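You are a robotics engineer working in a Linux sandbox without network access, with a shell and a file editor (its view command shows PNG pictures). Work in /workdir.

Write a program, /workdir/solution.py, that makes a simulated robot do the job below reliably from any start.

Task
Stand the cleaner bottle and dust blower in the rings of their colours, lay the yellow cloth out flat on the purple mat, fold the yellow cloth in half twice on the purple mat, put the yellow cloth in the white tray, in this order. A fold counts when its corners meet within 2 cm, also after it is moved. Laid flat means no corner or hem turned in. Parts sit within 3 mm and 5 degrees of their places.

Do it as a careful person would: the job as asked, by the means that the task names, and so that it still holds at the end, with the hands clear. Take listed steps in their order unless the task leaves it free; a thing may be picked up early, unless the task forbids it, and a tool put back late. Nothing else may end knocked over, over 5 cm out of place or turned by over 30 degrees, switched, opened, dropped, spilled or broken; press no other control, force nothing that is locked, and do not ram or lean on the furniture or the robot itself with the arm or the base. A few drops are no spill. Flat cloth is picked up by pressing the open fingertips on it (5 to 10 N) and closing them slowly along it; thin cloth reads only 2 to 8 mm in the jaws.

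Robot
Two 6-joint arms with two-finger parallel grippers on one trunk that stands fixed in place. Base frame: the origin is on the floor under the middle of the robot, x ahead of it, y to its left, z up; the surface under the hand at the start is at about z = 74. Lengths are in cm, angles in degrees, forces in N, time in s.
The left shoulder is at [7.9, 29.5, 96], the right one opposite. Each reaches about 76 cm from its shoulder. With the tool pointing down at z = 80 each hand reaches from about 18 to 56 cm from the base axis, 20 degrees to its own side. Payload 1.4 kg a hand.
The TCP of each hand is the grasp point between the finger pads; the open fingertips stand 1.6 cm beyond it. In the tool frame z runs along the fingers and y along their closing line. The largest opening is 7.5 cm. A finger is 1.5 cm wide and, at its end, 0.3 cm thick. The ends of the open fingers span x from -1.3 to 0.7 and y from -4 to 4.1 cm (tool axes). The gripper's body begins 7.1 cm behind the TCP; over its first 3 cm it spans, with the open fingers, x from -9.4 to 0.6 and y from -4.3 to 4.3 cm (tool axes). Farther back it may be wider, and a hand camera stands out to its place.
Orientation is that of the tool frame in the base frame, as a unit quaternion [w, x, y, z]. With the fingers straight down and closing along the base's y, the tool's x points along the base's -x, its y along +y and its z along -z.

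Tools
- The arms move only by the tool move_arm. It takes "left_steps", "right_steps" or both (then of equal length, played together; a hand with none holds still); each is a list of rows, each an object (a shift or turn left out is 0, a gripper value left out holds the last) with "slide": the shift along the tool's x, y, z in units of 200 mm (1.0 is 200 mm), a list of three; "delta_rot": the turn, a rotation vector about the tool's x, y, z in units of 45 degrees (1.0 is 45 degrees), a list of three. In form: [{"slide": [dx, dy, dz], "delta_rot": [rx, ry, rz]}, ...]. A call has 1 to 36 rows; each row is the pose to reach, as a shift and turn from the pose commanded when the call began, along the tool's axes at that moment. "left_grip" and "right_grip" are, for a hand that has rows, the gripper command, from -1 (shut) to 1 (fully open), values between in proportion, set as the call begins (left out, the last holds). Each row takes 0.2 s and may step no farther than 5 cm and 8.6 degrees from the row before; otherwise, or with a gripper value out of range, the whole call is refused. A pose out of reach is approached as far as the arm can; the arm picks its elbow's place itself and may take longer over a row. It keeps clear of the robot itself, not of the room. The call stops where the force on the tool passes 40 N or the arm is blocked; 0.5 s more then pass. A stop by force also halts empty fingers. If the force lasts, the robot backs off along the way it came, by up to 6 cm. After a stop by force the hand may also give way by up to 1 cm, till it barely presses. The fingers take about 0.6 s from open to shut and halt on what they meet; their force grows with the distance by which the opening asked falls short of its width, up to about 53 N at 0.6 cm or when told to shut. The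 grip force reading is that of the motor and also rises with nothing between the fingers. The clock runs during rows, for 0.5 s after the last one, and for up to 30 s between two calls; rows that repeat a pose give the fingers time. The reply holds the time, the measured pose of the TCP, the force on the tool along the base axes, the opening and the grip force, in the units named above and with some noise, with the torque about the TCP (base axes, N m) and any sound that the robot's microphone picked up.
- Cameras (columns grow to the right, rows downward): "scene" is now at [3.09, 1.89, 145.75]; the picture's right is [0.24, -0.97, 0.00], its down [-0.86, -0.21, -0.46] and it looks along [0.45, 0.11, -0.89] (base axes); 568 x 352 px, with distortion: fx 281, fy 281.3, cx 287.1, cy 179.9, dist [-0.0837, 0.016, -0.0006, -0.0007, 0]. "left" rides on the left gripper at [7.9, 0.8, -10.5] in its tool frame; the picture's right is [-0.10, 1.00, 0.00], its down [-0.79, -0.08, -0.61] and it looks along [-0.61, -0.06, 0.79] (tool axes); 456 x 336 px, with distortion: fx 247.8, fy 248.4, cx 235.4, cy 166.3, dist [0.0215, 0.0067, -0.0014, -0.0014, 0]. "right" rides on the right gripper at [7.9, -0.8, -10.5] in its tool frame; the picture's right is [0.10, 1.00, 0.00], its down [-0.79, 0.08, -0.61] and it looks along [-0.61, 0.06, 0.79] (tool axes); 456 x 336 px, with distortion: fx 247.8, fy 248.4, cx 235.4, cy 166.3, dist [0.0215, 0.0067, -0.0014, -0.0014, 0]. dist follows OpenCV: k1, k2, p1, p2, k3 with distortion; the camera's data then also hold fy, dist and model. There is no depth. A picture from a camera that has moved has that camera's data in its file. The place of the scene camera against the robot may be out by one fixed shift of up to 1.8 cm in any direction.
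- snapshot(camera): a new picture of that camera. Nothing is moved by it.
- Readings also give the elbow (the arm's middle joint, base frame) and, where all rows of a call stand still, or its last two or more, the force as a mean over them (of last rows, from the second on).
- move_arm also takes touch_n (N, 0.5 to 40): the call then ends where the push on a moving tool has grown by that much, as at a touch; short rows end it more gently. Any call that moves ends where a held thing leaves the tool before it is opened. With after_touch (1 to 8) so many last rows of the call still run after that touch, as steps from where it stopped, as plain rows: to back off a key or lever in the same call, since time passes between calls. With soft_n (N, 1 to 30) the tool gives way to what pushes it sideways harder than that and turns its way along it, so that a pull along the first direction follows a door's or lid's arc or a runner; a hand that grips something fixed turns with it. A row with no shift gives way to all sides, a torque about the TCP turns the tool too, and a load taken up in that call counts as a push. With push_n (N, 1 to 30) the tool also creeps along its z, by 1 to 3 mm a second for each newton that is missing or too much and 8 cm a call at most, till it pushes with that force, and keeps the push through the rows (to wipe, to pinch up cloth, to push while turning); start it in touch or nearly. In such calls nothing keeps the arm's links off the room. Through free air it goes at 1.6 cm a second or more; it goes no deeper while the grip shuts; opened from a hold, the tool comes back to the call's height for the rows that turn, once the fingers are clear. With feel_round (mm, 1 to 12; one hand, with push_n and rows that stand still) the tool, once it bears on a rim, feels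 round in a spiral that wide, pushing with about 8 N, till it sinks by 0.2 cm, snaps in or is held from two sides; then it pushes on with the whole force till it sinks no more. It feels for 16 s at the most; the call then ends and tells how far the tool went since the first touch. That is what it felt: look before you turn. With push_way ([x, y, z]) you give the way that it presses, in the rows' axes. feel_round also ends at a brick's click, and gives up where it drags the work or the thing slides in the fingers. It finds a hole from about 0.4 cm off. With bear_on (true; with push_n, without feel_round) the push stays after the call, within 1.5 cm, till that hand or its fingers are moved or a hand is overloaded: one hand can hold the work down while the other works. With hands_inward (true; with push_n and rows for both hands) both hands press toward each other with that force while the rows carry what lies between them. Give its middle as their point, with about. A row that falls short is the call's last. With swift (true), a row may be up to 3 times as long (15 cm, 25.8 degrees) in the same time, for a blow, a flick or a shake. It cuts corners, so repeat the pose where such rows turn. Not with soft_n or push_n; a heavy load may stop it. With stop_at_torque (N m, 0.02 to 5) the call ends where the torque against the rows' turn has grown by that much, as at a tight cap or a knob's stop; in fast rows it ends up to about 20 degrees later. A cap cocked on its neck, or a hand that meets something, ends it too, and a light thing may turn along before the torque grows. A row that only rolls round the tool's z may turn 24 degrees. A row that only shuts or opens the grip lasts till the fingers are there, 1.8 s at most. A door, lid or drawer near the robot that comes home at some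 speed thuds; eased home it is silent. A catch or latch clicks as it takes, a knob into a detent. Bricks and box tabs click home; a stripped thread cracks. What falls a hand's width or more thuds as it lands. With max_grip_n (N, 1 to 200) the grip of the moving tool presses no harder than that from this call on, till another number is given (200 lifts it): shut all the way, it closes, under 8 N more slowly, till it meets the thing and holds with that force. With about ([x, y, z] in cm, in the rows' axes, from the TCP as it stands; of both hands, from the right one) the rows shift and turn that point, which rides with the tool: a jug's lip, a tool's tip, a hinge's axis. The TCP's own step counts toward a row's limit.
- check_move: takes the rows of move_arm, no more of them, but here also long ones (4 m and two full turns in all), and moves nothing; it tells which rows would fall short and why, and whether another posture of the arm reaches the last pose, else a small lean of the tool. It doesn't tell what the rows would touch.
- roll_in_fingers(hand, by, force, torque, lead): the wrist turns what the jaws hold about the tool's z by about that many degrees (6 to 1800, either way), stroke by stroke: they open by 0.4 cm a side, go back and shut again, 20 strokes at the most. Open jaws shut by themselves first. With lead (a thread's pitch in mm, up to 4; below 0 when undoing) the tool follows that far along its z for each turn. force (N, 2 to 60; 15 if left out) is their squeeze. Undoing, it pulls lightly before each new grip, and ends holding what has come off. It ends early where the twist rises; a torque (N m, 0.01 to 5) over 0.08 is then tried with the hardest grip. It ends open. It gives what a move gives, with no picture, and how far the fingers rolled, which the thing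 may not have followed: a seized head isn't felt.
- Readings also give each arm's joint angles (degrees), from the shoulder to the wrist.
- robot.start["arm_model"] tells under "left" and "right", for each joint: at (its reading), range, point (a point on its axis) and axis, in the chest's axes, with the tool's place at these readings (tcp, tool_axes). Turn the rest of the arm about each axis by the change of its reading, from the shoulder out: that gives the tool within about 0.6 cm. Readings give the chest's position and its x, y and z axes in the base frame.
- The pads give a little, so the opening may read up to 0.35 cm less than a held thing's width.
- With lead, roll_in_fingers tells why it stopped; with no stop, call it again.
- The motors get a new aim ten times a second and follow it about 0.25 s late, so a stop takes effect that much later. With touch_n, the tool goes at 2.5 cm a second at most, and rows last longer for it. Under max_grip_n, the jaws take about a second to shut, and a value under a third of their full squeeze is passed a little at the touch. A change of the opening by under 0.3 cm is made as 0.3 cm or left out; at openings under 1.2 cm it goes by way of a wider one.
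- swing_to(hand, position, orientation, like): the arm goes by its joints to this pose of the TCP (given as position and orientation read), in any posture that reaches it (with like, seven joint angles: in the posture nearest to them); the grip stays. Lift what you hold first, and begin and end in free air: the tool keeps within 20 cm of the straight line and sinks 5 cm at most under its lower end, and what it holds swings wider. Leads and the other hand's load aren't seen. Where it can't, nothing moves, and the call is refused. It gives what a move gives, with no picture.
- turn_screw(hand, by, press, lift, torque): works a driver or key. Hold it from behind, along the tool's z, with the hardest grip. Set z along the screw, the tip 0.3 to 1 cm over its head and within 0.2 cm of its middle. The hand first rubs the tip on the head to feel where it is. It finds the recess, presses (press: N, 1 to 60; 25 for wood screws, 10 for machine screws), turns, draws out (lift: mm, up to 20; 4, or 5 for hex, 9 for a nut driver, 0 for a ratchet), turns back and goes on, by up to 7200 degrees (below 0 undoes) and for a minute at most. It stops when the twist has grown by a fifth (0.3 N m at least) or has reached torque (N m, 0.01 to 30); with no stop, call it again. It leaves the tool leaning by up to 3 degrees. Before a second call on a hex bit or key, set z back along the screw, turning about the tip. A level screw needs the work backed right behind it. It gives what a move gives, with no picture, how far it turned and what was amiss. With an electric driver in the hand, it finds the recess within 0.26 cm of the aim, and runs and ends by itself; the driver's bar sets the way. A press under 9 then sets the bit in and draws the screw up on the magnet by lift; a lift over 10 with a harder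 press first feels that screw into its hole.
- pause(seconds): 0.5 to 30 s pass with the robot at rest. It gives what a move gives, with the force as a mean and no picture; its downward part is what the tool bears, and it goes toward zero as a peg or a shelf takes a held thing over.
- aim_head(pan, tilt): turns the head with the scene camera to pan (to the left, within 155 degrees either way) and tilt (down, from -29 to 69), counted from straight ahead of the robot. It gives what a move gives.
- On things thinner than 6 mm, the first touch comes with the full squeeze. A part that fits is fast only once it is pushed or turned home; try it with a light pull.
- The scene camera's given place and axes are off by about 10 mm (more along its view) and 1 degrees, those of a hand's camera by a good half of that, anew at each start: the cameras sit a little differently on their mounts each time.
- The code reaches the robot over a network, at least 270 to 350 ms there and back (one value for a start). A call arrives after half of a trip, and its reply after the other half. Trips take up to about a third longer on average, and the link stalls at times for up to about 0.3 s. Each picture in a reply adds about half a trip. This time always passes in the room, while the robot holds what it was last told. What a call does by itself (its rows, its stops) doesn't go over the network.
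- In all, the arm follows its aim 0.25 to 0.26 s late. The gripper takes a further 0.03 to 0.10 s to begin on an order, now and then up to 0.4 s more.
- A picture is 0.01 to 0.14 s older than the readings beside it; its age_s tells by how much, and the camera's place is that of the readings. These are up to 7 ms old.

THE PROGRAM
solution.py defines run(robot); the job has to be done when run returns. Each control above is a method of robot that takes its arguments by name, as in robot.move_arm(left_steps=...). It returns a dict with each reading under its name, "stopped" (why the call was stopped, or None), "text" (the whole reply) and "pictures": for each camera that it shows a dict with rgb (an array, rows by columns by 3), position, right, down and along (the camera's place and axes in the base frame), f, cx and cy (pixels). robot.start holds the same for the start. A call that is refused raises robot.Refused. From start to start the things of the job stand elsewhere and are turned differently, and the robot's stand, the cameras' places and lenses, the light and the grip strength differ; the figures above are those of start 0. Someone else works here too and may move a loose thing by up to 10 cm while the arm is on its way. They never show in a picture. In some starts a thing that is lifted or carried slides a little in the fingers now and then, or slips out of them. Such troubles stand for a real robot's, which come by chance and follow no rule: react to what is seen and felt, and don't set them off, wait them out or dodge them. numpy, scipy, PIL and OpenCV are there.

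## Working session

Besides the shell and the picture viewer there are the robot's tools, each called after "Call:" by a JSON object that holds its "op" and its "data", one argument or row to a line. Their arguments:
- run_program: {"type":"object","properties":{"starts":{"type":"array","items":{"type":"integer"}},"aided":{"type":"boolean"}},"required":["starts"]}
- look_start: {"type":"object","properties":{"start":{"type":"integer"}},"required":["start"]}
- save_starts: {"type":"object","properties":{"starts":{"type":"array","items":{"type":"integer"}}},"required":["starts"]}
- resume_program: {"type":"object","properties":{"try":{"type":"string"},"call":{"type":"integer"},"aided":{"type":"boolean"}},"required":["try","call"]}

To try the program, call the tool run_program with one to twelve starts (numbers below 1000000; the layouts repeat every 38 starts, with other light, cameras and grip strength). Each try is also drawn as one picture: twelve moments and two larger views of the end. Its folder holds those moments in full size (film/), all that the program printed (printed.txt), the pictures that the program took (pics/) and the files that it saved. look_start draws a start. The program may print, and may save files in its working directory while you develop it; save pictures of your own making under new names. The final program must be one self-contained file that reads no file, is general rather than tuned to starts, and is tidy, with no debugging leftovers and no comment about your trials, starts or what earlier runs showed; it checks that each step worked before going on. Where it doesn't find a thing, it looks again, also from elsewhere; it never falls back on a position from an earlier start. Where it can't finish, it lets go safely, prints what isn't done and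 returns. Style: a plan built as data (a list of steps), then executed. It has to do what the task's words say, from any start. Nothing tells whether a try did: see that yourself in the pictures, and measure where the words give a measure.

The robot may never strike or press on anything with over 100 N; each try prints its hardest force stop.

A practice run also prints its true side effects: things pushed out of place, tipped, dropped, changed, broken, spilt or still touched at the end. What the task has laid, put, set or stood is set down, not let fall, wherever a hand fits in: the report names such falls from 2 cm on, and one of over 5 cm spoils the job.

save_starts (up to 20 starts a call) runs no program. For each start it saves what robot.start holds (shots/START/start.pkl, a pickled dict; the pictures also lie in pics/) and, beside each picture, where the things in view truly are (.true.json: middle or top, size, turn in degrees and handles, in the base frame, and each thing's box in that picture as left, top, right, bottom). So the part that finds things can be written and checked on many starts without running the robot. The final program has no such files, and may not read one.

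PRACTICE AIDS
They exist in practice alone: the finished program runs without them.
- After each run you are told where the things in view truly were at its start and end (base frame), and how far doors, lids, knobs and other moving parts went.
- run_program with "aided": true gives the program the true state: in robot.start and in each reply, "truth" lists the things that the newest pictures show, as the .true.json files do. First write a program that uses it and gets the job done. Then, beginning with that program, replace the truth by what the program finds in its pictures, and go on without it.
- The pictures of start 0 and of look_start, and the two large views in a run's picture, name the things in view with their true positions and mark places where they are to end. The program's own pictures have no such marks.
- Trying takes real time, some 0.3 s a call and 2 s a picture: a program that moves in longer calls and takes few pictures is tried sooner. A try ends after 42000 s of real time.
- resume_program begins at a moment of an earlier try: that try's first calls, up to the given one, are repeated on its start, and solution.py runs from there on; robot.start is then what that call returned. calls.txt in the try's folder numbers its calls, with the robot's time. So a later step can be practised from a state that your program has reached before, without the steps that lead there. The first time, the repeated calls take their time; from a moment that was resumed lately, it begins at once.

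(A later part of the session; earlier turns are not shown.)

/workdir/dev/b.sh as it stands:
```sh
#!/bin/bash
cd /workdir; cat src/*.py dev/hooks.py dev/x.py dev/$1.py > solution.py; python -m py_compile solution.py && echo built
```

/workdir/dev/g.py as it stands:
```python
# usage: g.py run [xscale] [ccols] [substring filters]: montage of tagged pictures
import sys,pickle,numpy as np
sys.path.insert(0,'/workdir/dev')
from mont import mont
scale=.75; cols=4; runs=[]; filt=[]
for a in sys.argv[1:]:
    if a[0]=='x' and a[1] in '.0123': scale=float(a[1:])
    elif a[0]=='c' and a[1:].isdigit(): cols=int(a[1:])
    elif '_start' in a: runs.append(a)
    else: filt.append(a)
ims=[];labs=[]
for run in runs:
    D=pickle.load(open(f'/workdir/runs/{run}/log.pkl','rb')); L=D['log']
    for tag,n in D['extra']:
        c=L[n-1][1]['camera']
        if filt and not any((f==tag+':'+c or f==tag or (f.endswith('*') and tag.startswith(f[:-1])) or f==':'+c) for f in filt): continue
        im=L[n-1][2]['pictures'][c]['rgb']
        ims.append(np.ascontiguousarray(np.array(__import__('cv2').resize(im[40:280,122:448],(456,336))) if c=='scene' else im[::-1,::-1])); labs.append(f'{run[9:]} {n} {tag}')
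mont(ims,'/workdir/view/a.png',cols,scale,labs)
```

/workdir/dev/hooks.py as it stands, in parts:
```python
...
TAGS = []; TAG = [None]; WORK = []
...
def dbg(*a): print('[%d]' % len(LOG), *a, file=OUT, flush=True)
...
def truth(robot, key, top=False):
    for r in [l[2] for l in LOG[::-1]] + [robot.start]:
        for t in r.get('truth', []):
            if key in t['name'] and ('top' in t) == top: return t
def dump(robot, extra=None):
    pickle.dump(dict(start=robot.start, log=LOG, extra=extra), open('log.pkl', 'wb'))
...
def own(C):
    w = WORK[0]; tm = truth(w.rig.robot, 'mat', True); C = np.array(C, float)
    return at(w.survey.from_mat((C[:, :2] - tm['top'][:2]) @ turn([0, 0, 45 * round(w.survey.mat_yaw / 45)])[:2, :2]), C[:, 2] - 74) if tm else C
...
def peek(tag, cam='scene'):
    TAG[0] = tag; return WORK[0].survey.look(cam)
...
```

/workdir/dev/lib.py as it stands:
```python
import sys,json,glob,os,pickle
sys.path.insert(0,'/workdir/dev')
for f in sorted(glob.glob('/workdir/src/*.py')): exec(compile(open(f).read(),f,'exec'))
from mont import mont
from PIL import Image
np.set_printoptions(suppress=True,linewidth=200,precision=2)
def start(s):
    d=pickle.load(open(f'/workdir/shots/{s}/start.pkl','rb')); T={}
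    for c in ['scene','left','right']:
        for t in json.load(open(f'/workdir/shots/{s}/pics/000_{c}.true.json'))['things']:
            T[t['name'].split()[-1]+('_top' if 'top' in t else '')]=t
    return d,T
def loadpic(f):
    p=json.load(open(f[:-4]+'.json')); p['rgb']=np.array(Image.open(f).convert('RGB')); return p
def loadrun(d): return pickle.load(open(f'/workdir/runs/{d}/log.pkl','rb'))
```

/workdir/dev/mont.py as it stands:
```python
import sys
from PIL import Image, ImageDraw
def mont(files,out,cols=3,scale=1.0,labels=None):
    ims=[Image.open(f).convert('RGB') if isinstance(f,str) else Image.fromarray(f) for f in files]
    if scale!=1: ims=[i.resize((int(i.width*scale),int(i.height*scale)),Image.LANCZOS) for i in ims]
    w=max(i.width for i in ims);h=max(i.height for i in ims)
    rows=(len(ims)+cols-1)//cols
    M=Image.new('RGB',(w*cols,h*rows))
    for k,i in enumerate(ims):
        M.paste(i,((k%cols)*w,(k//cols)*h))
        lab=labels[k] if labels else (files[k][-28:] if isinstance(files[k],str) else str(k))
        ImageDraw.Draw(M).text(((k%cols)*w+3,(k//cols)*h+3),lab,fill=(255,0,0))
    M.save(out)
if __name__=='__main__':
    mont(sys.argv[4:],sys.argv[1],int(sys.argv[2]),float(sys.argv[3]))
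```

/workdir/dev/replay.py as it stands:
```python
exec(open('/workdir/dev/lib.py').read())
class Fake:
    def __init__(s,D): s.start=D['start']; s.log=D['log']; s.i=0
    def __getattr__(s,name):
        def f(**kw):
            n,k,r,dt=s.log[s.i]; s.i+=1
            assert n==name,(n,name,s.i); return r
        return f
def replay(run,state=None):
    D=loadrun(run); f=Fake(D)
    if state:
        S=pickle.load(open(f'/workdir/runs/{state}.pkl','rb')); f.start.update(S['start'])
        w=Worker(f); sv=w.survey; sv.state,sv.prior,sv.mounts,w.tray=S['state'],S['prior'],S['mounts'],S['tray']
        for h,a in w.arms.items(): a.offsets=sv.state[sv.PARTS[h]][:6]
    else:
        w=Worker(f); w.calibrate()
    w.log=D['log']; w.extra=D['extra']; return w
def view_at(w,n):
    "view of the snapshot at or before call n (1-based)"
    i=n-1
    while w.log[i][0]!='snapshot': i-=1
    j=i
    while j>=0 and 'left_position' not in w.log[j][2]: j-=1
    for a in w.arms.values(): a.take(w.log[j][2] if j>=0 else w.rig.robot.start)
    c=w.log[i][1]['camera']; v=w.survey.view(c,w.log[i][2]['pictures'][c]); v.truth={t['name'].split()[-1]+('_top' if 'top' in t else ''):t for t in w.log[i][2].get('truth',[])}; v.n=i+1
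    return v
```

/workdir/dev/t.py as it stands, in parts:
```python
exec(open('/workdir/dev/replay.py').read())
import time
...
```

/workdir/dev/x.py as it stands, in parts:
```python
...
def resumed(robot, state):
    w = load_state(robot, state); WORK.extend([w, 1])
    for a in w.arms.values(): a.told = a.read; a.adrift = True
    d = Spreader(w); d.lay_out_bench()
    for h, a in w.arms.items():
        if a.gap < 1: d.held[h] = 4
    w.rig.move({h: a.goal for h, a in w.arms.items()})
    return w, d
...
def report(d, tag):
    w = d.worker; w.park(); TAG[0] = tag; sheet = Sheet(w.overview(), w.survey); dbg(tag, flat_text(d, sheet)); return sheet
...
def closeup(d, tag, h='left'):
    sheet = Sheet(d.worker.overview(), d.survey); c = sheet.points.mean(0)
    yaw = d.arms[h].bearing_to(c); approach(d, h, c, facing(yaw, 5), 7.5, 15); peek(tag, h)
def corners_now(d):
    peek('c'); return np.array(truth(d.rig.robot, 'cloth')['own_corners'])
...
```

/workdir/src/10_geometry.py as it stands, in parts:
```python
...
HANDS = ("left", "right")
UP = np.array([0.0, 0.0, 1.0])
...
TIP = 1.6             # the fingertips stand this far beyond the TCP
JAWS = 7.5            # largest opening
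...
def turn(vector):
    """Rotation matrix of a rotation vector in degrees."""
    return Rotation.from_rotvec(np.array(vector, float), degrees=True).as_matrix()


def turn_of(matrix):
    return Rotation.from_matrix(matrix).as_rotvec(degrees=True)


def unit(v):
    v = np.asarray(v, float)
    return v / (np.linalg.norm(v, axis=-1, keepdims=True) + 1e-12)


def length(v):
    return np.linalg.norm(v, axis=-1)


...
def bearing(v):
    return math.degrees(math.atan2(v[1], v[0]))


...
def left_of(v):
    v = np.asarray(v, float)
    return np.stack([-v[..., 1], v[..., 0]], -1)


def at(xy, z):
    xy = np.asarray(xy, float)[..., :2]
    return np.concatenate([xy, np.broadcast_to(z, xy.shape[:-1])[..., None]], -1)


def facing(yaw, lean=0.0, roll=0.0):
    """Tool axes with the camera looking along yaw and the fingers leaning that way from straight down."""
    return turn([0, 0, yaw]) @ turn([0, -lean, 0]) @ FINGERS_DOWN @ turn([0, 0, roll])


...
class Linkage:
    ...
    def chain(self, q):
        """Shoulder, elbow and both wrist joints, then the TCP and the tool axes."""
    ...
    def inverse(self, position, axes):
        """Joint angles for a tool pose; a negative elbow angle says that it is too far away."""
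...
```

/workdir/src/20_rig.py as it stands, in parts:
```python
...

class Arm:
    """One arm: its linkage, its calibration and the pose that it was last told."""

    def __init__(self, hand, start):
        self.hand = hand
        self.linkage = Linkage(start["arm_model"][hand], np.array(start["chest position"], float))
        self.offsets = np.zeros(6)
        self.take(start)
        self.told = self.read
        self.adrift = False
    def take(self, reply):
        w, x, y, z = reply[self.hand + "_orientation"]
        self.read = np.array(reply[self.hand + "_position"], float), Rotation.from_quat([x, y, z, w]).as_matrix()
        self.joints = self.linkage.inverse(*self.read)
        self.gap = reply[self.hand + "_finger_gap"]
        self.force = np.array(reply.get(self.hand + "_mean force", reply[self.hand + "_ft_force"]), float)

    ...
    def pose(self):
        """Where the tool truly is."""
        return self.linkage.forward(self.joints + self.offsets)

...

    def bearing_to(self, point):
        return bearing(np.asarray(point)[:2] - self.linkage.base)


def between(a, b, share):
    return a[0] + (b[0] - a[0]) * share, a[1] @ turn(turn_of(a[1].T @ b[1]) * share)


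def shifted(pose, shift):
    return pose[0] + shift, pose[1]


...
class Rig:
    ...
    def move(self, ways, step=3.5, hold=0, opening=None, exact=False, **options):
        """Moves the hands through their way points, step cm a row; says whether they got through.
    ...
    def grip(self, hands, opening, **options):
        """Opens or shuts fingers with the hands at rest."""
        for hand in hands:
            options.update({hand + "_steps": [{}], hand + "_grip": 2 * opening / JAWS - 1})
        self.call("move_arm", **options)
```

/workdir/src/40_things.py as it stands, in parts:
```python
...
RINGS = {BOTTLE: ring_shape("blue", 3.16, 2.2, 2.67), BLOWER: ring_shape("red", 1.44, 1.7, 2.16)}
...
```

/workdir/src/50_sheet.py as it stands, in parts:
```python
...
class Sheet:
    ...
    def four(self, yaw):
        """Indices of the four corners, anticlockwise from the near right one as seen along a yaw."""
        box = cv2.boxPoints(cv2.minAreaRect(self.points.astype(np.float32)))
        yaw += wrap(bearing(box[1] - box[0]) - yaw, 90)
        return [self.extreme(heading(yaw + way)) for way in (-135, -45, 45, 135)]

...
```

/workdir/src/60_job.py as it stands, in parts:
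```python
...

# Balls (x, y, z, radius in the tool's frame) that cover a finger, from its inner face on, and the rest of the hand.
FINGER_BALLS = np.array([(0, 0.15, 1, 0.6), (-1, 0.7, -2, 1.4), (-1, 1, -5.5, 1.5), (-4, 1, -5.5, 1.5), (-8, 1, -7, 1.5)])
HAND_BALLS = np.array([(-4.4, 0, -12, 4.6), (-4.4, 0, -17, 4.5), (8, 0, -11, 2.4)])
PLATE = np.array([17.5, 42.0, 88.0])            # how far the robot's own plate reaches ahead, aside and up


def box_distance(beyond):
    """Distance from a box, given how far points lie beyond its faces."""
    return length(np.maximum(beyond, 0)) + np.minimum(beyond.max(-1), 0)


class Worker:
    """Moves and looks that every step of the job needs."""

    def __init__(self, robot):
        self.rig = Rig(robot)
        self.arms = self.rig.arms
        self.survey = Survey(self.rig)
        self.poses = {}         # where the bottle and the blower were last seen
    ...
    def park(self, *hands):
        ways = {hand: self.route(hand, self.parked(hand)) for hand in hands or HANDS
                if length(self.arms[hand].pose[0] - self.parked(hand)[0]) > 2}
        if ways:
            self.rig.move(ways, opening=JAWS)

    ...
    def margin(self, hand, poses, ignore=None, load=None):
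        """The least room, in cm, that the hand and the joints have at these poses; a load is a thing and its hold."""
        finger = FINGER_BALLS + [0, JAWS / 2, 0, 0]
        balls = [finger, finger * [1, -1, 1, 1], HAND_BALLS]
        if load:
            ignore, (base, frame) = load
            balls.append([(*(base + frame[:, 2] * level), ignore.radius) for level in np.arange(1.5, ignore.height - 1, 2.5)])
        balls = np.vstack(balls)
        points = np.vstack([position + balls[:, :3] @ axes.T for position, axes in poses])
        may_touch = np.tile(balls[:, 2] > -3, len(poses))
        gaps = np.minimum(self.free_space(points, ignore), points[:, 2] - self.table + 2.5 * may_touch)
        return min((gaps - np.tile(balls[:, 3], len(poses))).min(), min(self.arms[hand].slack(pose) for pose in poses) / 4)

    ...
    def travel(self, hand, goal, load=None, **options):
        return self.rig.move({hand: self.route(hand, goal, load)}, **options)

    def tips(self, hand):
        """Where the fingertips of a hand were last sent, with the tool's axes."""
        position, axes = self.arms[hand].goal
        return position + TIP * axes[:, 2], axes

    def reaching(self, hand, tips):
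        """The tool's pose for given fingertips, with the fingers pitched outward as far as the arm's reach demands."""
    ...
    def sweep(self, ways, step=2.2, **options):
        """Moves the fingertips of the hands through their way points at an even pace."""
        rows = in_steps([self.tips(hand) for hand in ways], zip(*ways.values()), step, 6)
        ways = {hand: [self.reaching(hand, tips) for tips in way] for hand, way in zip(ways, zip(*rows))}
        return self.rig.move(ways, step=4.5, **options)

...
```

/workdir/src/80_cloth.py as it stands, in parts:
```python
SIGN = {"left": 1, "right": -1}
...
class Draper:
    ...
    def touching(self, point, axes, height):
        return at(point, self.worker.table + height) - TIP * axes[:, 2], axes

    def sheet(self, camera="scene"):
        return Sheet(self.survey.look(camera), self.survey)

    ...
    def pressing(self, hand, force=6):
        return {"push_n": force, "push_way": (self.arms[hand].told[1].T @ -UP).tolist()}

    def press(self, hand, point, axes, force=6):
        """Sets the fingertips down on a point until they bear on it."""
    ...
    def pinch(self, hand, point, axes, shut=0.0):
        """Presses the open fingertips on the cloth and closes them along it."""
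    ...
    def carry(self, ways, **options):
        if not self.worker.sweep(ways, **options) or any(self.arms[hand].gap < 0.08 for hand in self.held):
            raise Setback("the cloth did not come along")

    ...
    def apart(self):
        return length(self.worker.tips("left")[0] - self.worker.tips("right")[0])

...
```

View /workdir/start0/pics/000_scene.png

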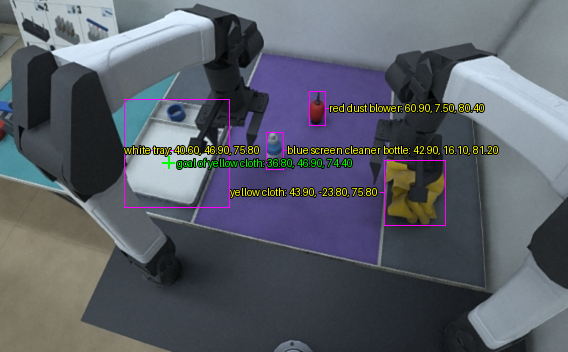

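```bash
cd /workdir && cat dev/e15.py; tail -25 runs/023_start0/dbg.txt | cut -c1-260; echo; cat runs/024_start0/dbg.txt | cut -c1-260; sed -n 195,203p runs/023_start0/calls.txt | cut -c1-200; python - <<'E'
import pickle
D=pickle.load(open('runs/024_start0/log.pkl','rb'))
for l in D['log']:
    if 'truth' in l[2]:
        print([t for t in l[2]['truth'] if 'cloth' in t['name']]); break
E
```

```text
def run(robot):
    try:
        w, d = resumed(robot, '018_start0/stood'); WORK.pop()
        for p, opening, force, lean in (((46, 4), 7.5, 6, 5), ((46, 10), 7.5, 12, 5), ((46, -3), 5, 12, 5), ((46, 4), 5, 6, 30), ((46, 10), 7.5, 3, 5), ((33.5, 4), 5, 6, 5)):
            probe(d, 'left', np.array(p, float), facing(2, lean), opening, force, tag='lean %d' % lean)
        for force, v in ((3, 3), (10, 3)):
            C0 = corners_now(d); slide(d, {'left': np.array([44., 17])}, np.array([0, v]), force)
            dbg('SLIDE', force, ' '.join('(%.1f %.1f)' % tuple(v[:2]) for v in corners_now(d) - C0))
    except (Trouble, Setback) as e:
        dbg('TROUBLE', e); peek('trouble')
    finally:
        dump(robot, TAGS)
[2]   <before> t=353 open 0.97 top 1.4 (28.1 21.8 0.1) (63.2 19.8 0.2) (62.0 -15.5 0.4) (28.8 -13.5 0.5) sides [35.1 35.3 33.2 35.3]
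[2] before share 0.976 sides [32.6 34.9 34.8 35.1] diag [47.3 49.8] ang [105, 95, 98, 92] dev -0.6/0.0 -0.6/0.0 -0.4/0.0 -0.7/0.0
[4] hem left [63.   19.64] [28.3  21.68] close [0.42 0.04] [ 0.07 -0.11] len 35.1
[6] hem right [ 29.17 -13.36] [ 61.74 -15.2 ] close [-0.58  0.11] [-0.03 -0.18] len 33.2
[10] pressed left h 0.11 off [-0.08 -0.04] [-1.19  0.65  8.41]
[12] pinched left [45.81 19.33] yaw -93 lean 9 gap 0.25 19.5
[17] pressed right h -0.21 off [-0.12 -0.01] [-2.55 -1.1   7.21]
[19] pinched right [ 45.2  -13.43] yaw 87 lean 9 gap 0.24 9.3
[22]   <hang> t=399 open 0.10 top 21.5 (54.9 21.3 4.3) (57.1 19.3 4.0) (55.4 -16.1 5.5) (53.6 -13.9 2.9) sides [ 3.  35.5  3.9 35.2]
[25]   <laid> t=404 open 0.51 top 2.5 (47.6 22.2 0.5) (47.9 20.8 0.6) (46.5 -14.9 0.2) (49.1 -12.9 0.1) sides [ 1.4 35.7  3.3 35.1]
[29]   <fold1> t=413 open 0.51 top 2.1 (47.6 22.2 0.5) (47.9 20.8 0.6) (46.6 -14.8 0.3) (49.1 -12.9 0.1) sides [ 1.4 35.6  3.1 35.1]
[29] fold1 share 0.508 sides [17.3 34.7 16.8 35.3] diag [39.1 38.8] ang [99, 127, 97, 99] dev -1.8/0.0 -0.4/0.0 -0.3/0.0 -0.6/0.1
[29] GAPS [1.4, 37.0, 35.6, 35.1, 33.7, 3.1]
[29] saved fold1
[31] hem left [ 49.04 -12.7 ] [47.73 21.96] close [ 0.49 -0.11] [0.46 0.31] len 35.1
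[35] pressed left h 0.23 off [0.06 0.01] [-0.6  -0.27  6.39]
[37] pinched left [42.18  4.46] yaw 2 lean 5 gap 0.23 8.4
[40]   <hang> t=440 open 0.24 top 21.9 (40.3 16.1 0.4) (47.1 -3.1 5.7) (51.0 -6.7 3.4) (49.0 -12.9 0.1) sides [21.   5.9  7.3 30.3]
[47]   <fold2> t=454 open 0.24 top 5.3 (40.2 17.2 0.2) (44.6 6.4 0.5) (49.1 3.0 1.3) (39.3 -10.5 0.1) sides [11.6  5.8 16.7 27.7]
[47] fold2 share 0.227 sides [ 4.  28.5  9.  29.3] diag [31.6 27.1] ang [61, 168, 107, 126] dev -0.5/0.0 -5.4/0.0 -1.2/0.0 -1.4/0.0
[47] GAPS [11.6, 16.8, 5.8, 27.7, 17.8, 16.7]
[47] saved fold2
[48]   <closeup> t=454 open 0.24 top 5.3 (40.2 17.2 0.2) (44.6 6.4 0.5) (49.1 3.0 1.3) (39.3 -10.5 0.1) sides [11.6  5.8 16.7 27.7]

[6] pressed left h 0.25 off [-0.04  0.03] [ 0.3  -0.36  6.09]
[10] PROBE lean 5 [46.  4.] open 7.5 force 6 gap 0.36 0.35 10.7 moved (0.0 0.0) (1.7 -4.0) (3.0 4.2) (0.1 0.2)
[14] pressed left h 0.22 off [ 0.03 -0.08] [-2.07  1.17  7.16]
[17]    net (-0.1 0.0) (2.0 -3.5) (2.5 2.9) (0.0 0.2)
[23] pressed left h 0.08 off [0.03 0.09] [ 0.89  0.11 13.33]
[27] PROBE lean 5 [46. 10.] open 7.5 force 12 gap 0.37 0.36 15.2 moved (1.0 -1.9) (-0.7 -1.6) (0.4 0.6) (0.4 0.9)
[31] pressed left h 0.07 off [0.03 0.01] [-1.03  0.13 13.23]
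[34]    net (1.4 -2.0) (0.2 -0.4) (0.4 0.8) (0.4 1.1)
[35]    REACH left hand  row 6 (row 6: the arm can't take that pose from this posture; short by 0.5 cm and 0.0 degrees)
[39] pressed left h 0.50 off [-0.89  0.36] [ 3.54 -3.03  0.  ]
[43] PROBE lean 5 [46. -3.] open 5 force 12 gap 0.26 0.19 53.2 moved (0.0 0.0) (0.0 0.0) (0.4 1.7) (0.0 0.0)
[47] pressed left h 0.23 off [-0.4  -0.01] [ 2.   -1.24 11.77]
[50]    net (0.0 0.0) (0.0 0.1) (0.2 0.1) (0.1 0.0)
[55] pressed left h 0.43 off [0.06 0.02] [-1.68  1.07  7.83]
[59] PROBE lean 30 [46.  4.] open 5 force 6 gap 0.34 0.32 9.7 moved (0.0 -0.1) (0.4 -1.0) (0.0 0.0) (0.0 0.0)
[63] pressed left h 0.45 off [-0.1   0.07] [-3.23  1.64  8.41]
[66]    net (0.0 -0.1) (0.5 -1.2) (0.1 0.2) (0.0 0.0)
[71] pressed left h 0.22 off [0.02 0.01] [-0.46  0.51  4.17]
[75] PROBE lean 5 [46. 10.] open 7.5 force 3 gap 0.3 0.3 52.9 moved (0.0 0.0) (-0.7 -1.5) (0.0 0.0) (0.0 0.0)
[79] pressed left h 0.24 off [ 0.05 -0.05] [-2.28  1.22  4.31]
[82]    net (0.4 -0.1) (-0.1 0.1) (0.0 0.0) (0.0 0.0)
[87] pressed left h 0.23 off [ 0.18 -0.01] [-0.18  0.24  7.12]
[91] PROBE lean 5 [33.5  4. ] open 5 force 6 gap 0.28 0.28 22.5 moved (-0.4 0.3) (0.0 -0.2) (-2.0 -0.3) (-1.8 -0.1)
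[95] pressed left h 0.24 off [-0.02  0.08] [ 0.23 -0.13  7.7 ]
[98]    net (-0.5 0.2) (-0.2 -0.4) (-2.2 -0.2) (-2.0 0.1)
[103] pressed left h 0.20 off [0.05 0.  ] [-1.53  0.69  3.69]
[104] slid {'left': (array([0.19, 1.78, 0.01]), array([-0.5, -2.8,  4.4]))}
[106] SLIDE 3 (0.2 1.1) (0.5 0.9) (0.0 0.0) (0.0 0.0)
[112] pressed left h 0.12 off [-0.02  0.11] [-1.17  0.48 11.93]
[113] slid {'left': (array([0.21, 1.  , 0.04]), array([ 0.8, -6.6, 12.6]))}
[115] SLIDE 10 (0.0 0.7) (0.3 1.1) (0.0 0.0) (0.0 0.0)
195 404.4 s move_arm
196 404.7 s snapshot
197 406.1 s move_arm
198 407.9 s move_arm
199 413.0 s move_arm
200 413.3 s snapshot
201 417.3 s move_arm
202 417.7 s snapshot
203 421.9 s move_arm
[{'name': 'yellow cloth', 'centre': [40.8, 4.0, 74.3], 'corners': [[50.4, -12.7, 74.1], [48.6, 22.4, 74.5], [31.4, 21.5, 74.9], [32.2, -13.1, 75.6]], 'top_z': 76.1, 'own_corners': [[48.6, 22.4, 74.5], [48.9, 21.0, 74.6], [47.9, -14.6, 74.3], [50.4, -12.7, 74.1]], 'lies_open': 0.51}]
```

```bash
cd /workdir && python - <<'E'
import re
s=open('src/20_rig.py').read()
s=s.replace('''class Arm:
    """One arm''','''# Balls (x, y, z, radius in the tool's frame) that cover a finger, from its inner face on, and the rest of the hand.
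FINGER_BALLS = np.array([(0, 0.15, 1, 0.6), (-1, 0.7, -2, 1.4), (-1, 1, -5.5, 1.5), (-4, 1, -5.5, 1.5), (-8, 1, -7, 1.5)])
HAND_BALLS = np.array([(-4.4, 0, -12, 4.6), (-4.4, 0, -17, 4.5), (8, 0, -11, 2.4)])
LIMB_RADII = (7.0, 5.5, 4.5)


def hand_balls(opening=JAWS):
    finger = FINGER_BALLS + [0, opening / 2, 0, 0]
    return np.vstack([finger, finger * [1, -1, 1, 1], HAND_BALLS])


def room_between(a, b):
    """The least distance between two sets of balls."""
    return (length(a[:, None, :3] - b[:, :3]) - a[:, 3:] - b[:, 3]).min()


class Arm:
    """One arm''')
s=s.replace('''    def bearing_to(self, point):
        return bearing(np.asarray(point)[:2] - self.linkage.base)
''','''    def bearing_to(self, point):
        return bearing(np.asarray(point)[:2] - self.linkage.base)

    def balls(self, pose):
        """Balls that cover the whole arm when its tool has a pose."""
        joints, hand = self.linkage.chain(self.linkage.inverse(*pose))[0], hand_balls(4.5)
        limbs = [at4(np.linspace(a, b, 6), radius) for a, b, radius in zip(joints, joints[1:], LIMB_RADII)]
        return np.vstack(limbs + [at4(pose[0] + hand[:, :3] @ pose[1].T, hand[:, 3])])
'''.replace('at4(np.linspace(a, b, 6), radius)','np.c_[np.linspace(a, b, 6), np.full(6, radius)]').replace('at4(pose[0] + hand[:, :3] @ pose[1].T, hand[:, 3])','np.c_[pose[0] + hand[:, :3] @ pose[1].T, hand[:, 3]]'))
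open('src/20_rig.py','w').write(s)
s=open('src/60_job.py').read()
a=s.index('# Balls (x, y'); b=s.index('PLATE =')
s=s[:a]+s[b:]
s=s.replace('''        finger = FINGER_BALLS + [0, JAWS / 2, 0, 0]
        balls = [finger, finger * [1, -1, 1, 1], HAND_BALLS]
''','''        balls = [hand_balls()]
''')
open('src/60_job.py','w').write(s)
E
cat > /tmp/cl2.py <<'E'
exec(open('/workdir/dev/lib.py').read())
for run in sorted(glob.glob('/workdir/runs/0[12]*')):
    try: D = pickle.load(open(run + '/log.pkl', 'rb'))
    except Exception: continue
    if 'arm_model' not in D['start']: continue
    arms = {h: Arm(h, D['start']) for h in HANDS}; lo=99
    for i, (n, k, r, dt) in enumerate(D['log'], 1):
        if 'left_position' not in r: continue
        for a in arms.values(): a.take(r)
        A,B=[a.balls(a.read) for a in arms.values()]
        d = length(A[:, None, :3] - B[None, :, :3]) - A[:, 3:] - B[:, 3]; u, v = np.unravel_index(d.argmin(), d.shape)
        bad = [x for x in r.values() if isinstance(x, str) and 'meet the other' in x]
        if bad or d.min() < 3: print(run[-11:], i, 'REFUSED' if bad else 'ok', '%.1f' % d.min(), u, v, bad[0][:150] if bad else '')
E
python /tmp/cl2.py
cat > dev/off.py <<'E'
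exec(open('/workdir/dev/replay.py').read())
def world(run='018_start0', state='018_start0/stood'):
    w=replay(run,state); S=pickle.load(open(f'/workdir/runs/{state}.pkl','rb'))
    for t in RINGS: w.poses[t]=S['poses'][t.name]
    return w
def pair_margin(w, tips):
    poses={h:w.reaching(h,t) for h,t in tips.items()}
    pitch={h:round(length(turn_of(poses[h][1].T@tips[h][1]))) for h in tips}
    return [round(w.margin(h,[p]),1) for h,p in poses.items()], round(room_between(*[w.arms[h].balls(p) for h,p in poses.items()]),1), list(pitch.values())
E
cat > /tmp/o1.py <<'E'
exec(open('/workdir/dev/off.py').read())
w=world()
for far in HANDS:
  for lean,tl in ((5,0),(20,0),(20,12),(30,12)):
    print('far',far,lean,tl)
    for (x,y,z,rot) in ((39,3.6,0,0),(39,3.6,20,0),(39,-5,20,0),(39,14,0,0),(39,12,20,0),(39,-7,0,0)):
        T={}
        for h in HANDS:
            sg=1 if h==far else -1
            T[h]=(np.array([x+sg*7.3,y,74+z]), turn([0,sg*tl,0])@facing(-90*SIGN[h],lean))
        print('   ',(x,y,z),pair_margin(w,T))
E
python /tmp/o1.py
```

```text
/012_start0 10 ok -0.7 10 18 
/012_start0 11 ok -0.6 10 18 
/012_start0 13 ok -0.6 10 18 
/012_start0 14 ok -0.6 10 18 
/012_start0 15 ok 1.4 9 18 
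/012_start0 17 ok 0.4 10 18 
/016_start0 38 REFUSED 3.0 17 22 row 13 (row 13: the arm would meet the other arm; short by 1.5 cm and 3.0 degrees)
/016_start0 39 REFUSED 3.0 17 22 row 1 (row 1: the arm would meet the other arm; short by 1.1 cm and 2.0 degrees)
/016_start0 41 REFUSED 2.9 17 22 row 2 (row 2: the arm would meet the other arm; short by 0.6 cm and 1.0 degrees)
/016_start0 42 ok 2.9 17 22 
/016_start0 45 ok 3.0 15 22 
/016_start0 51 REFUSED 2.1 27 22 row 11 (row 11: the arm would meet the other arm; short by 1.2 cm and 0.0 degrees)
/016_start0 53 ok 2.0 27 22 
/016_start0 54 ok 2.2 27 22 
/018_start0 126 REFUSED 3.0 29 9 row 16 (row 16: the arm would meet the other arm; short by 2.6 cm and 1.0 degrees)
/018_start0 128 REFUSED 2.9 29 9 row 1 (row 1: the arm would meet the other arm; short by 1.4 cm and 4.0 degrees)
/018_start0 129 ok 2.8 29 9 
/018_start0 130 REFUSED 2.8 16 9 row 1 (row 1: the arm would meet the other arm; short by 0.9 cm and 0.0 degrees)
/018_start0 178 REFUSED 0.7 27 22 row 16 (row 16: the arm would meet the other arm; short by 1.5 cm and 0.0 degrees)
/018_start0 180 ok 2.1 27 22 
/018_start0 181 ok 2.2 27 22 
/018_start0 182 ok 2.4 27 22 
/018_start1 328 REFUSED 4.7 30 3 row 14 (row 14: the arm would meet the other arm; short by 0.6 cm and 0.0 degrees)
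/018_start1 330 REFUSED 4.9 30 3 row 4 (row 4: the arm would meet the other arm; short by 1.8 cm and 6.0 degrees)
/018_start2 128 ok 2.9 11 9 
/018_start2 129 ok 2.8 11 9 
/018_start2 130 ok 2.9 11 9 
/018_start2 131 ok 2.7 11 9 
/018_start2 132 ok 2.8 11 9 
/018_start2 207 ok 1.1 27 22 
/018_start2 208 ok 0.9 27 22 
/018_start2 209 ok 0.8 27 22 
/018_start2 210 ok 0.8 27 22 
/018_start2 211 ok 0.9 27 22 
/022_start0 18 REFUSED 3.9 10 16 row 11 (row 11: the arm would meet the other arm; short by 0.6 cm and 0.0 degrees)
far left 5 0
    (39, 3.6, 0) ([np.float64(2.5), np.float64(2.5)], np.float64(-4.3), [0, 0])
    (39, 3.6, 20) ([np.float64(1.9), np.float64(2.5)], np.float64(-5.5), [7, 0])
    (39, -5, 20) ([np.float64(2.3), np.float64(4.8)], np.float64(-4.2), [17, 0])
    (39, 14, 0) ([np.float64(2.5), np.float64(2.5)], np.float64(-2.7), [0, 1])
    (39, 12, 20) ([np.float64(2.0), np.float64(2.8)], np.float64(-3.9), [2, 10])
    (39, -7, 0) ([np.float64(2.1), np.float64(2.5)], np.float64(-4.2), [8, 0])
far left 20 0
    (39, 3.6, 0) ([np.float64(2.5), np.float64(2.5)], np.float64(3.0), [0, 0])
    (39, 3.6, 20) ([np.float64(2.5), np.float64(7.6)], np.float64(2.1), [0, 0])
    (39, -5, 20) ([np.float64(2.0), np.float64(8.2)], np.float64(3.4), [7, 0])
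    (39, 14, 0) ([np.float64(2.5), np.float64(2.5)], np.float64(2.0), [0, 0])
    (39, 12, 20) ([np.float64(3.7), np.float64(5.1)], np.float64(0.5), [0, 0])
    (39, -7, 0) ([np.float64(2.5), np.float64(2.5)], np.float64(3.5), [0, 0])
far left 20 12
    (39, 3.6, 0) ([np.float64(1.6), np.float64(1.6)], np.float64(7.3), [0, 0])
    (39, 3.6, 20) ([np.float64(2.2), np.float64(10.6)], np.float64(5.2), [10, 0])
    (39, -5, 20) ([np.float64(2.7), np.float64(11.1)], np.float64(6.7), [17, 0])
    (39, 14, 0) ([np.float64(1.6), np.float64(1.6)], np.float64(4.6), [0, 0])
    (39, 12, 20) ([np.float64(2.0), np.float64(8.5)], np.float64(3.0), [8, 0])
    (39, -7, 0) ([np.float64(2.0), np.float64(1.6)], np.float64(7.3), [7, 0])
far left 30 12
    (39, 3.6, 0) ([np.float64(1.6), np.float64(1.6)], np.float64(7.7), [0, 0])
    (39, 3.6, 20) ([np.float64(2.4), np.float64(11.1)], np.float64(7.4), [5, 0])
    (39, -5, 20) ([np.float64(2.0), np.float64(11.1)], np.float64(7.3), [10, 0])
    (39, 14, 0) ([np.float64(1.6), np.float64(1.6)], np.float64(7.7), [0, 0])
    (39, 12, 20) ([np.float64(2.2), np.float64(11.1)], np.float64(6.0), [5, 0])
    (39, -7, 0) ([np.float64(1.6), np.float64(1.6)], np.float64(7.7), [1, 0])
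far right 5 0
    (39, 3.6, 0) ([np.float64(2.5), np.float64(2.3)], np.float64(-4.2), [0, 3])
    (39, 3.6, 20) ([np.float64(4.1), np.float64(1.9)], np.float64(-4.2), [0, 15])
    (39, -5, 20) ([np.float64(1.8), np.float64(1.8)], np.float64(-5.3), [1, 5])
    (39, 14, 0) ([np.float64(2.5), np.float64(1.6)], np.float64(-3.4), [0, 19])
    (39, 12, 20) ([np.float64(5.0), np.float64(2.1)], np.float64(-3.3), [0, 27])
    (39, -7, 0) ([np.float64(2.5), np.float64(2.5)], np.float64(-3.8), [0, 0])
far right 20 0
    (39, 3.6, 0) ([np.float64(2.5), np.float64(2.5)], np.float64(3.4), [0, 0])
    (39, 3.6, 20) ([np.float64(7.7), np.float64(2.6)], np.float64(3.2), [0, 6])
    (39, -5, 20) ([np.float64(6.9), np.float64(3.4)], np.float64(1.9), [0, 0])
    (39, 14, 0) ([np.float64(2.5), np.float64(2.0)], np.float64(3.9), [0, 8])
    (39, 12, 20) ([np.float64(7.2), np.float64(1.9)], np.float64(3.1), [0, 16])
    (39, -7, 0) ([np.float64(2.5), np.float64(2.5)], np.float64(2.7), [0, 0])
far right 20 12
    (39, 3.6, 0) ([np.float64(1.6), np.float64(1.8)], np.float64(7.4), [0, 3])
    (39, 3.6, 20) ([np.float64(10.6), np.float64(1.9)], np.float64(6.8), [0, 15])
    (39, -5, 20) ([np.float64(9.8), np.float64(2.4)], np.float64(4.8), [0, 9])
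    (39, 14, 0) ([np.float64(1.6), np.float64(2.2)], np.float64(6.9), [0, 17])
    (39, 12, 20) ([np.float64(10.3), np.float64(2.1)], np.float64(6.1), [0, 25])
    (39, -7, 0) ([np.float64(1.6), np.float64(1.6)], np.float64(6.8), [0, 0])
far right 30 12
    (39, 3.6, 0) ([np.float64(1.6), np.float64(1.6)], np.float64(7.7), [0, 0])
    (39, 3.6, 20) ([np.float64(11.1), np.float64(2.3)], np.float64(7.3), [0, 9])
    (39, -5, 20) ([np.float64(11.1), np.float64(2.4)], np.float64(7.1), [0, 4])
    (39, 14, 0) ([np.float64(1.6), np.float64(2.0)], np.float64(7.4), [0, 10])
    (39, 12, 20) ([np.float64(11.1), np.float64(2.3)], np.float64(7.1), [0, 18])
    (39, -7, 0) ([np.float64(1.6), np.float64(1.6)], np.float64(7.7), [0, 0])
```

```bash
cd /workdir && cat >> dev/x.py <<'E'
def rel(d, h, C, n):
    "corners as (along n, along left of n, height) from the fingertips"
    t = d.arms[h].pose[0] + TIP * d.arms[h].pose[1][:, 2]; C = own(C)
    return ' '.join('(%.1f %.1f %.1f)' % ((c[:2] - t[:2]) @ n, (c[:2] - t[:2]) @ left_of(n), c[2]) if length(c[:2] - t[:2]) < 12 else '-' for c in C)
def edge(d, h, e, n, yaw, opening, out, force, lean=10, tilt=0, lift=5, restore=True, tag='edge'):
    w = d.worker; arm = d.arms[h]; p = np.array(e) + (opening / 2 - out) * n
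    axes = turn(at(left_of(n) * tilt, 0)) @ facing(yaw, lean)
    w.travel(h, d.touching(p, axes, 4), opening=opening, hold=1)
    d.press(h, p, axes, force); peek(tag + '0', h); C0 = corners_now(d); dbg(tag, 'open', opening, 'out', out, 'force', force, 'tilt', tilt, 'before', rel(d, h, C0, n))
    w.rig.move({h: arm.goal}, hold=7, opening=0, **d.pressing(h, force)); peek(tag + '1', h); dbg('   closed', arm.gap, rel(d, h, corners_now(d), n))
    w.sweep({h: [shifted(w.tips(h), lift * UP)]}, step=1); peek(tag + '2', h); dbg('   lifted', arm.gap, rel(d, h, corners_now(d), n))
    if restore:
        d.press(h, p, axes, force); w.rig.move({h: arm.goal}, hold=7, opening=opening, **d.pressing(h, force))
        w.sweep({h: [shifted(w.tips(h), z * UP) for z in (1.5, 5)]}); peek(tag + '3', h)
        dbg('   net', ' '.join('(%.1f %.1f)' % tuple(v[:2]) for v in corners_now(d) - C0))
E
cat > dev/e16.py <<'E'
def run(robot):
    try:
        w, d = resumed(robot, '018_start0/stood'); WORK.pop(); w.park()
        X, Y = np.array([1., 0]), np.array([0, 1.])
        C = own(corners_now(d)); edge(d, 'left', [C[:2, 0].max(), C[:2, 1].min() - 2], -X, -90, 4.5, .8, 6)
        C = own(corners_now(d)); edge(d, 'right', [C[2:, 0].min() - 2, C[2:, 1].min()], Y, 0, 5.5, .6, 6)
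        C = own(corners_now(d)); edge(d, 'left', [C[:2, 0].max(), C[:2, 1].min() - 2], -X, -90, 6, 1.5, 10)
        C = own(corners_now(d)); edge(d, 'right', [C[2:, 0].max(), C[2:, 1].max() + 2], -X, 90, 7, 1, 10)
    except (Trouble, Setback) as e:
        dbg('TROUBLE', e); peek('trouble')
    finally:
        dump(robot, TAGS)
E
dev/b.sh e16
```

```text
built
```

Call:
{"op": "resume_program", "data": {
  "try": "023_start0",
  "call": 199,
  "aided": true
}}

```text
start 0: the program ran to its end; ended at 534 s after 87 calls; force stops 0; side effects: none; picture: runs/026_start0/film.png
truly, at the start (base frame, cm): blue screen cleaner bottle middle [42.9, 16.1, 81.2], turned -69.0 degrees; red dust blower middle [60.9, 7.5, 80.4], turned 2.0 degrees; yellow cloth middle [43.9, -23.8, 75.8], its own corners [[37.6, -19.3, 74.1], [36.0, -30.8, 74.1], [51.3, -24.1, 74.1], [43.5, -15.6, 74.5]], 25% lying open; purple mat top [54.6, 8.6, 74.0], turned -90.0 degrees; white tray top [36.8, 46.9, 74.4], turned -90.0 degrees; white tray middle [40.6, 46.9, 75.8], turned -90.0 degrees
truly, at the end (base frame, cm): yellow cloth middle [43.1, 3.2, 74.4], its own corners [[50.3, 22.5, 74.1], [51.5, 18.1, 74.2], [49.3, -15.7, 74.2], [51.1, -12.4, 74.1]], 49% lying open; purple mat top [54.6, 8.6, 74.0], turned -90.0 degrees; white tray middle [40.6, 46.9, 75.8], turned -90.0 degrees
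```

```bash
cd /workdir && cut -c1-200 runs/026_start0/dbg.txt; python dev/g.py 026_start0 x.8 c4 'edge*'
```

```text
[6] pressed left h 0.19 off [ 0.02 -0.  ] [-1.39  0.71  6.63]
[8] edge open 4.5 out 0.8 force 6 tilt 0 before (-1.1 -3.3 0.5) (-1.4 -1.9 0.6) - -
[11]    closed 0.28 (0.5 -3.0 0.7) (0.5 -1.7 0.6) - -
[14]    lifted 0.28 (0.5 -3.0 4.9) (0.6 -1.6 4.9) - -
[17] pressed left h 0.19 off [0.05 0.06] [-0.78 -0.54  6.27]
[21]    net (0.2 0.4) (-0.5 -0.3) (0.3 0.8) (0.3 0.7)
[27] pressed right h -0.21 off [-0.01 -0.04] [0.28 0.02 8.1 ]
[29] edge open 5.5 out 0.6 force 6 tilt 0 before - - (-2.1 -2.0 0.3) (-0.3 -4.5 0.1)
[32]    closed 0.24 - - (0.1 -0.8 0.4) (-0.7 -2.9 0.5)
[35]    lifted 0.24 - - (0.0 -0.8 4.6) (-0.7 -4.1 0.1)
[39] pressed right h -0.12 off [-0.01  0.03] [-1.59 -0.66  7.93]
[43]    net (0.2 -0.1) (2.3 -1.8) (-1.4 -0.6) (-0.4 -0.2)
[49] pressed left h 0.15 off [-0.07  0.05] [ 0.34  0.17 11.84]
[51] edge open 6 out 1.5 force 10 tilt 0 before (-0.2 -5.6 0.9) (-1.7 -1.9 0.5) - -
[54]    closed 0.74 (-1.1 -5.1 1.5) (0.2 -1.8 0.6) - -
[57]    lifted 0.7 (-0.0 -5.8 4.7) (0.4 -1.7 4.5) - -
[61] pressed left h 0.12 off [ 0.11 -0.03] [-1.58  0.23 11.82]
[65]    net (1.1 0.2) (0.1 -0.2) (0.7 0.0) (0.6 0.4)
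[71] pressed right h -0.19 off [-0.03 -0.04] [-1.21 -0.25 11.96]
[73] edge open 7 out 1 force 10 tilt 0 before - - (0.7 4.7 0.2) (-2.5 2.0 0.1)
[76]    closed 0.4 - - (0.2 3.0 3.8) (-0.1 1.6 1.0)
[79]    lifted 0.35 - - (0.8 2.9 7.8) (0.0 1.7 5.0)
[83] pressed right h -0.23 off [0.04 0.06] [ 0.97  1.26 12.06]
[87]    net (-0.1 -0.1) (0.6 -0.4) (1.6 -1.1) (0.2 -0.6)
```

View /workdir/view/a.png

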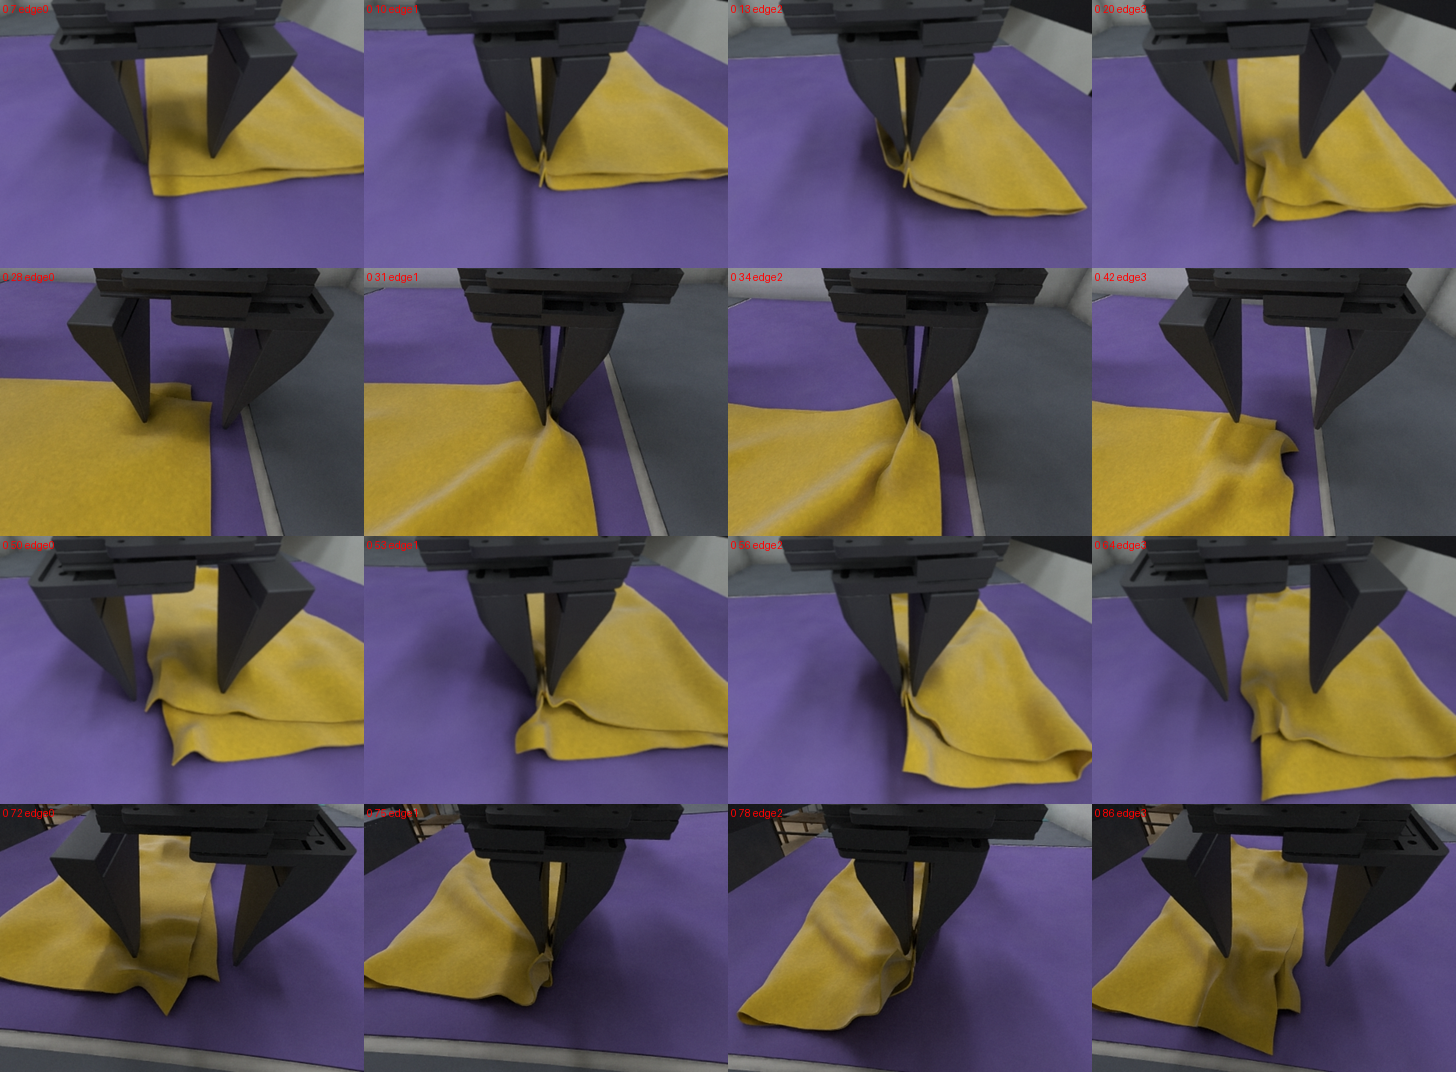

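```bash
cd /workdir && cat >> dev/x.py <<'E'
def gaps_text(robot):
    C = own(truth(robot, 'cloth')['own_corners']); return 'max %.1f  ' % max(length(a - b) for a in C for b in C) + ' '.join('(%.1f %.1f %.1f)' % tuple(c) for c in C - at(C.mean(0), 0))
def fold2_mid(d, opening=4.2, out=.7, force=6, lean=30, tilt=8, lay=1, roll=20):
    w = d.worker; sheet = report(d, 'before'); P = sheet.points[sheet.four(w.survey.mat_yaw)]; C = own(corners_now(d))[:, :2]
    u = unit(P[2] + P[3] - P[0] - P[1]); n = -left_of(u)
    def snap(m, nn):
        near = (np.abs((sheet.points - m) @ u) < 1.5) & (np.abs((sheet.points - m) @ nn) < 4); return m + nn * np.median((sheet.points[near] - m) @ nn)
    E = {'right': (snap((P[0] + P[3]) / 2, n), n), 'left': (snap(C.mean(0), -n), -n)}; dbg('edges', E, P)
    axes = {h: facing(bearing(-SIGN[h] * u), lean) for h in HANDS}; pts = {h: e + (opening / 2 - out) * nn for h, (e, nn) in E.items()}
    w.travel('right', d.touching(pts['right'], axes['right'], 4), opening=opening, hold=1); d.pinch('right', pts['right'], axes['right']); peek('held', 'right')
    w.sweep({'right': [(w.tips('right')[0] + at(1.5 * n, 0), turn(at(-u * tilt, 0)) @ axes['right'])]})
    w.travel('left', d.touching(pts['left'], axes['left'], 4), opening=opening, hold=1); peek('hover', 'left')
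    s = d.sheet('left'); e = E['left'][0]; near = s.sure & (np.abs((s.points - e) @ u) < 1.5) & (np.abs((s.points - e) @ n) < 4)
    if near.sum() > 2: sh = np.median((s.points[near] - e) @ n); dbg('edge shift', sh); pts['left'] = pts['left'] + sh * n
    d.pinch('left', pts['left'], axes['left']); peek('held', 'left')
    span = length(E['left'][0] - E['right'][0]) - 2 * (opening - out) + 1.5; dbg('apart', d.apart(), 'span', span)
    mid = (w.tips('left')[0] + w.tips('right')[0])[:2] / 2; line = unit((w.tips('left')[0] - w.tips('right')[0])[:2]); way = left_of(line) * lay
    def go(st, **k): d.carry({h: [(at(mid + s * way + SIGN[h] * line * (span + ds) / 2, w.table + z), turn(at(left_of(way) * r, 0)) @ turn(at(left_of(line) * SIGN[h] * 12, 0)) @ axes[h]) for s, z, ds, r in st] for h in HANDS}, **k)
    go([(0, 5, 0, 0), (-2, 14, 0, 0), (-9, 20, 0, 0)], hold=3); peek('hang'); peek('hang', 'left'); peek('hang', 'right'); dbg([a.force for a in d.arms.values()])
    go([(-8, 16, 0, 0), (5, 4, 0, 0), (12, 2.2, 0, 0), (13, 1.4, 0, 0)], step=2); peek('laid', 'left'); peek('laid', 'right'); peek('laid'); dbg('GAPS', gaps_text(d.rig.robot))
    w.rig.grip(HANDS, 2.5); d.held.clear()
    w.sweep({h: [shifted(w.tips(h), v) for v in (at(1.5 * way, 1), at(2 * way, 9))] for h in HANDS}); peek('freed', 'left'); peek('freed', 'right')
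    report(d, 'fold2'); dbg('GAPS', gaps_text(d.rig.robot)); closeup(d, 'packet')
E
cat > dev/e17.py <<'E'
def run(robot):
    try:
        w, d = resumed(robot, '018_start0/stood')
        fold2_mid(d)
    except (Trouble, Setback) as e:
        dbg('TROUBLE', e); peek('trouble')
    finally:
        dump(robot, TAGS)
E
dev/b.sh e17
```

```text
built
```

Call:
{"op": "resume_program", "data": {
  "try": "023_start0",
  "call": 199,
  "aided": true
}}

```text
start 0: the program ran to its end; ended at 469 s after 37 calls; force stops 0; side effects: none; picture: runs/027_start0/film.png
truly, at the start (base frame, cm): blue screen cleaner bottle middle [42.9, 16.1, 81.2], turned -69.0 degrees; red dust blower middle [60.9, 7.5, 80.4], turned 2.0 degrees; yellow cloth middle [43.9, -23.8, 75.8], its own corners [[37.6, -19.3, 74.1], [36.0, -30.8, 74.1], [51.3, -24.1, 74.1], [43.5, -15.6, 74.5]], 25% lying open; purple mat top [54.6, 8.6, 74.0], turned -90.0 degrees; white tray top [36.8, 46.9, 74.4], turned -90.0 degrees; white tray middle [40.6, 46.9, 75.8], turned -90.0 degrees
truly, at the end (base frame, cm): yellow cloth middle [41.6, 10.7, 74.7], its own corners [[50.0, 4.7, 74.1], [50.4, 7.7, 74.1], [49.3, -0.8, 74.3], [50.4, 0.8, 74.1]], 28% lying open; purple mat top [54.6, 8.6, 74.0], turned -90.0 degrees; white tray middle [40.6, 46.9, 75.8], turned -90.0 degrees
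```

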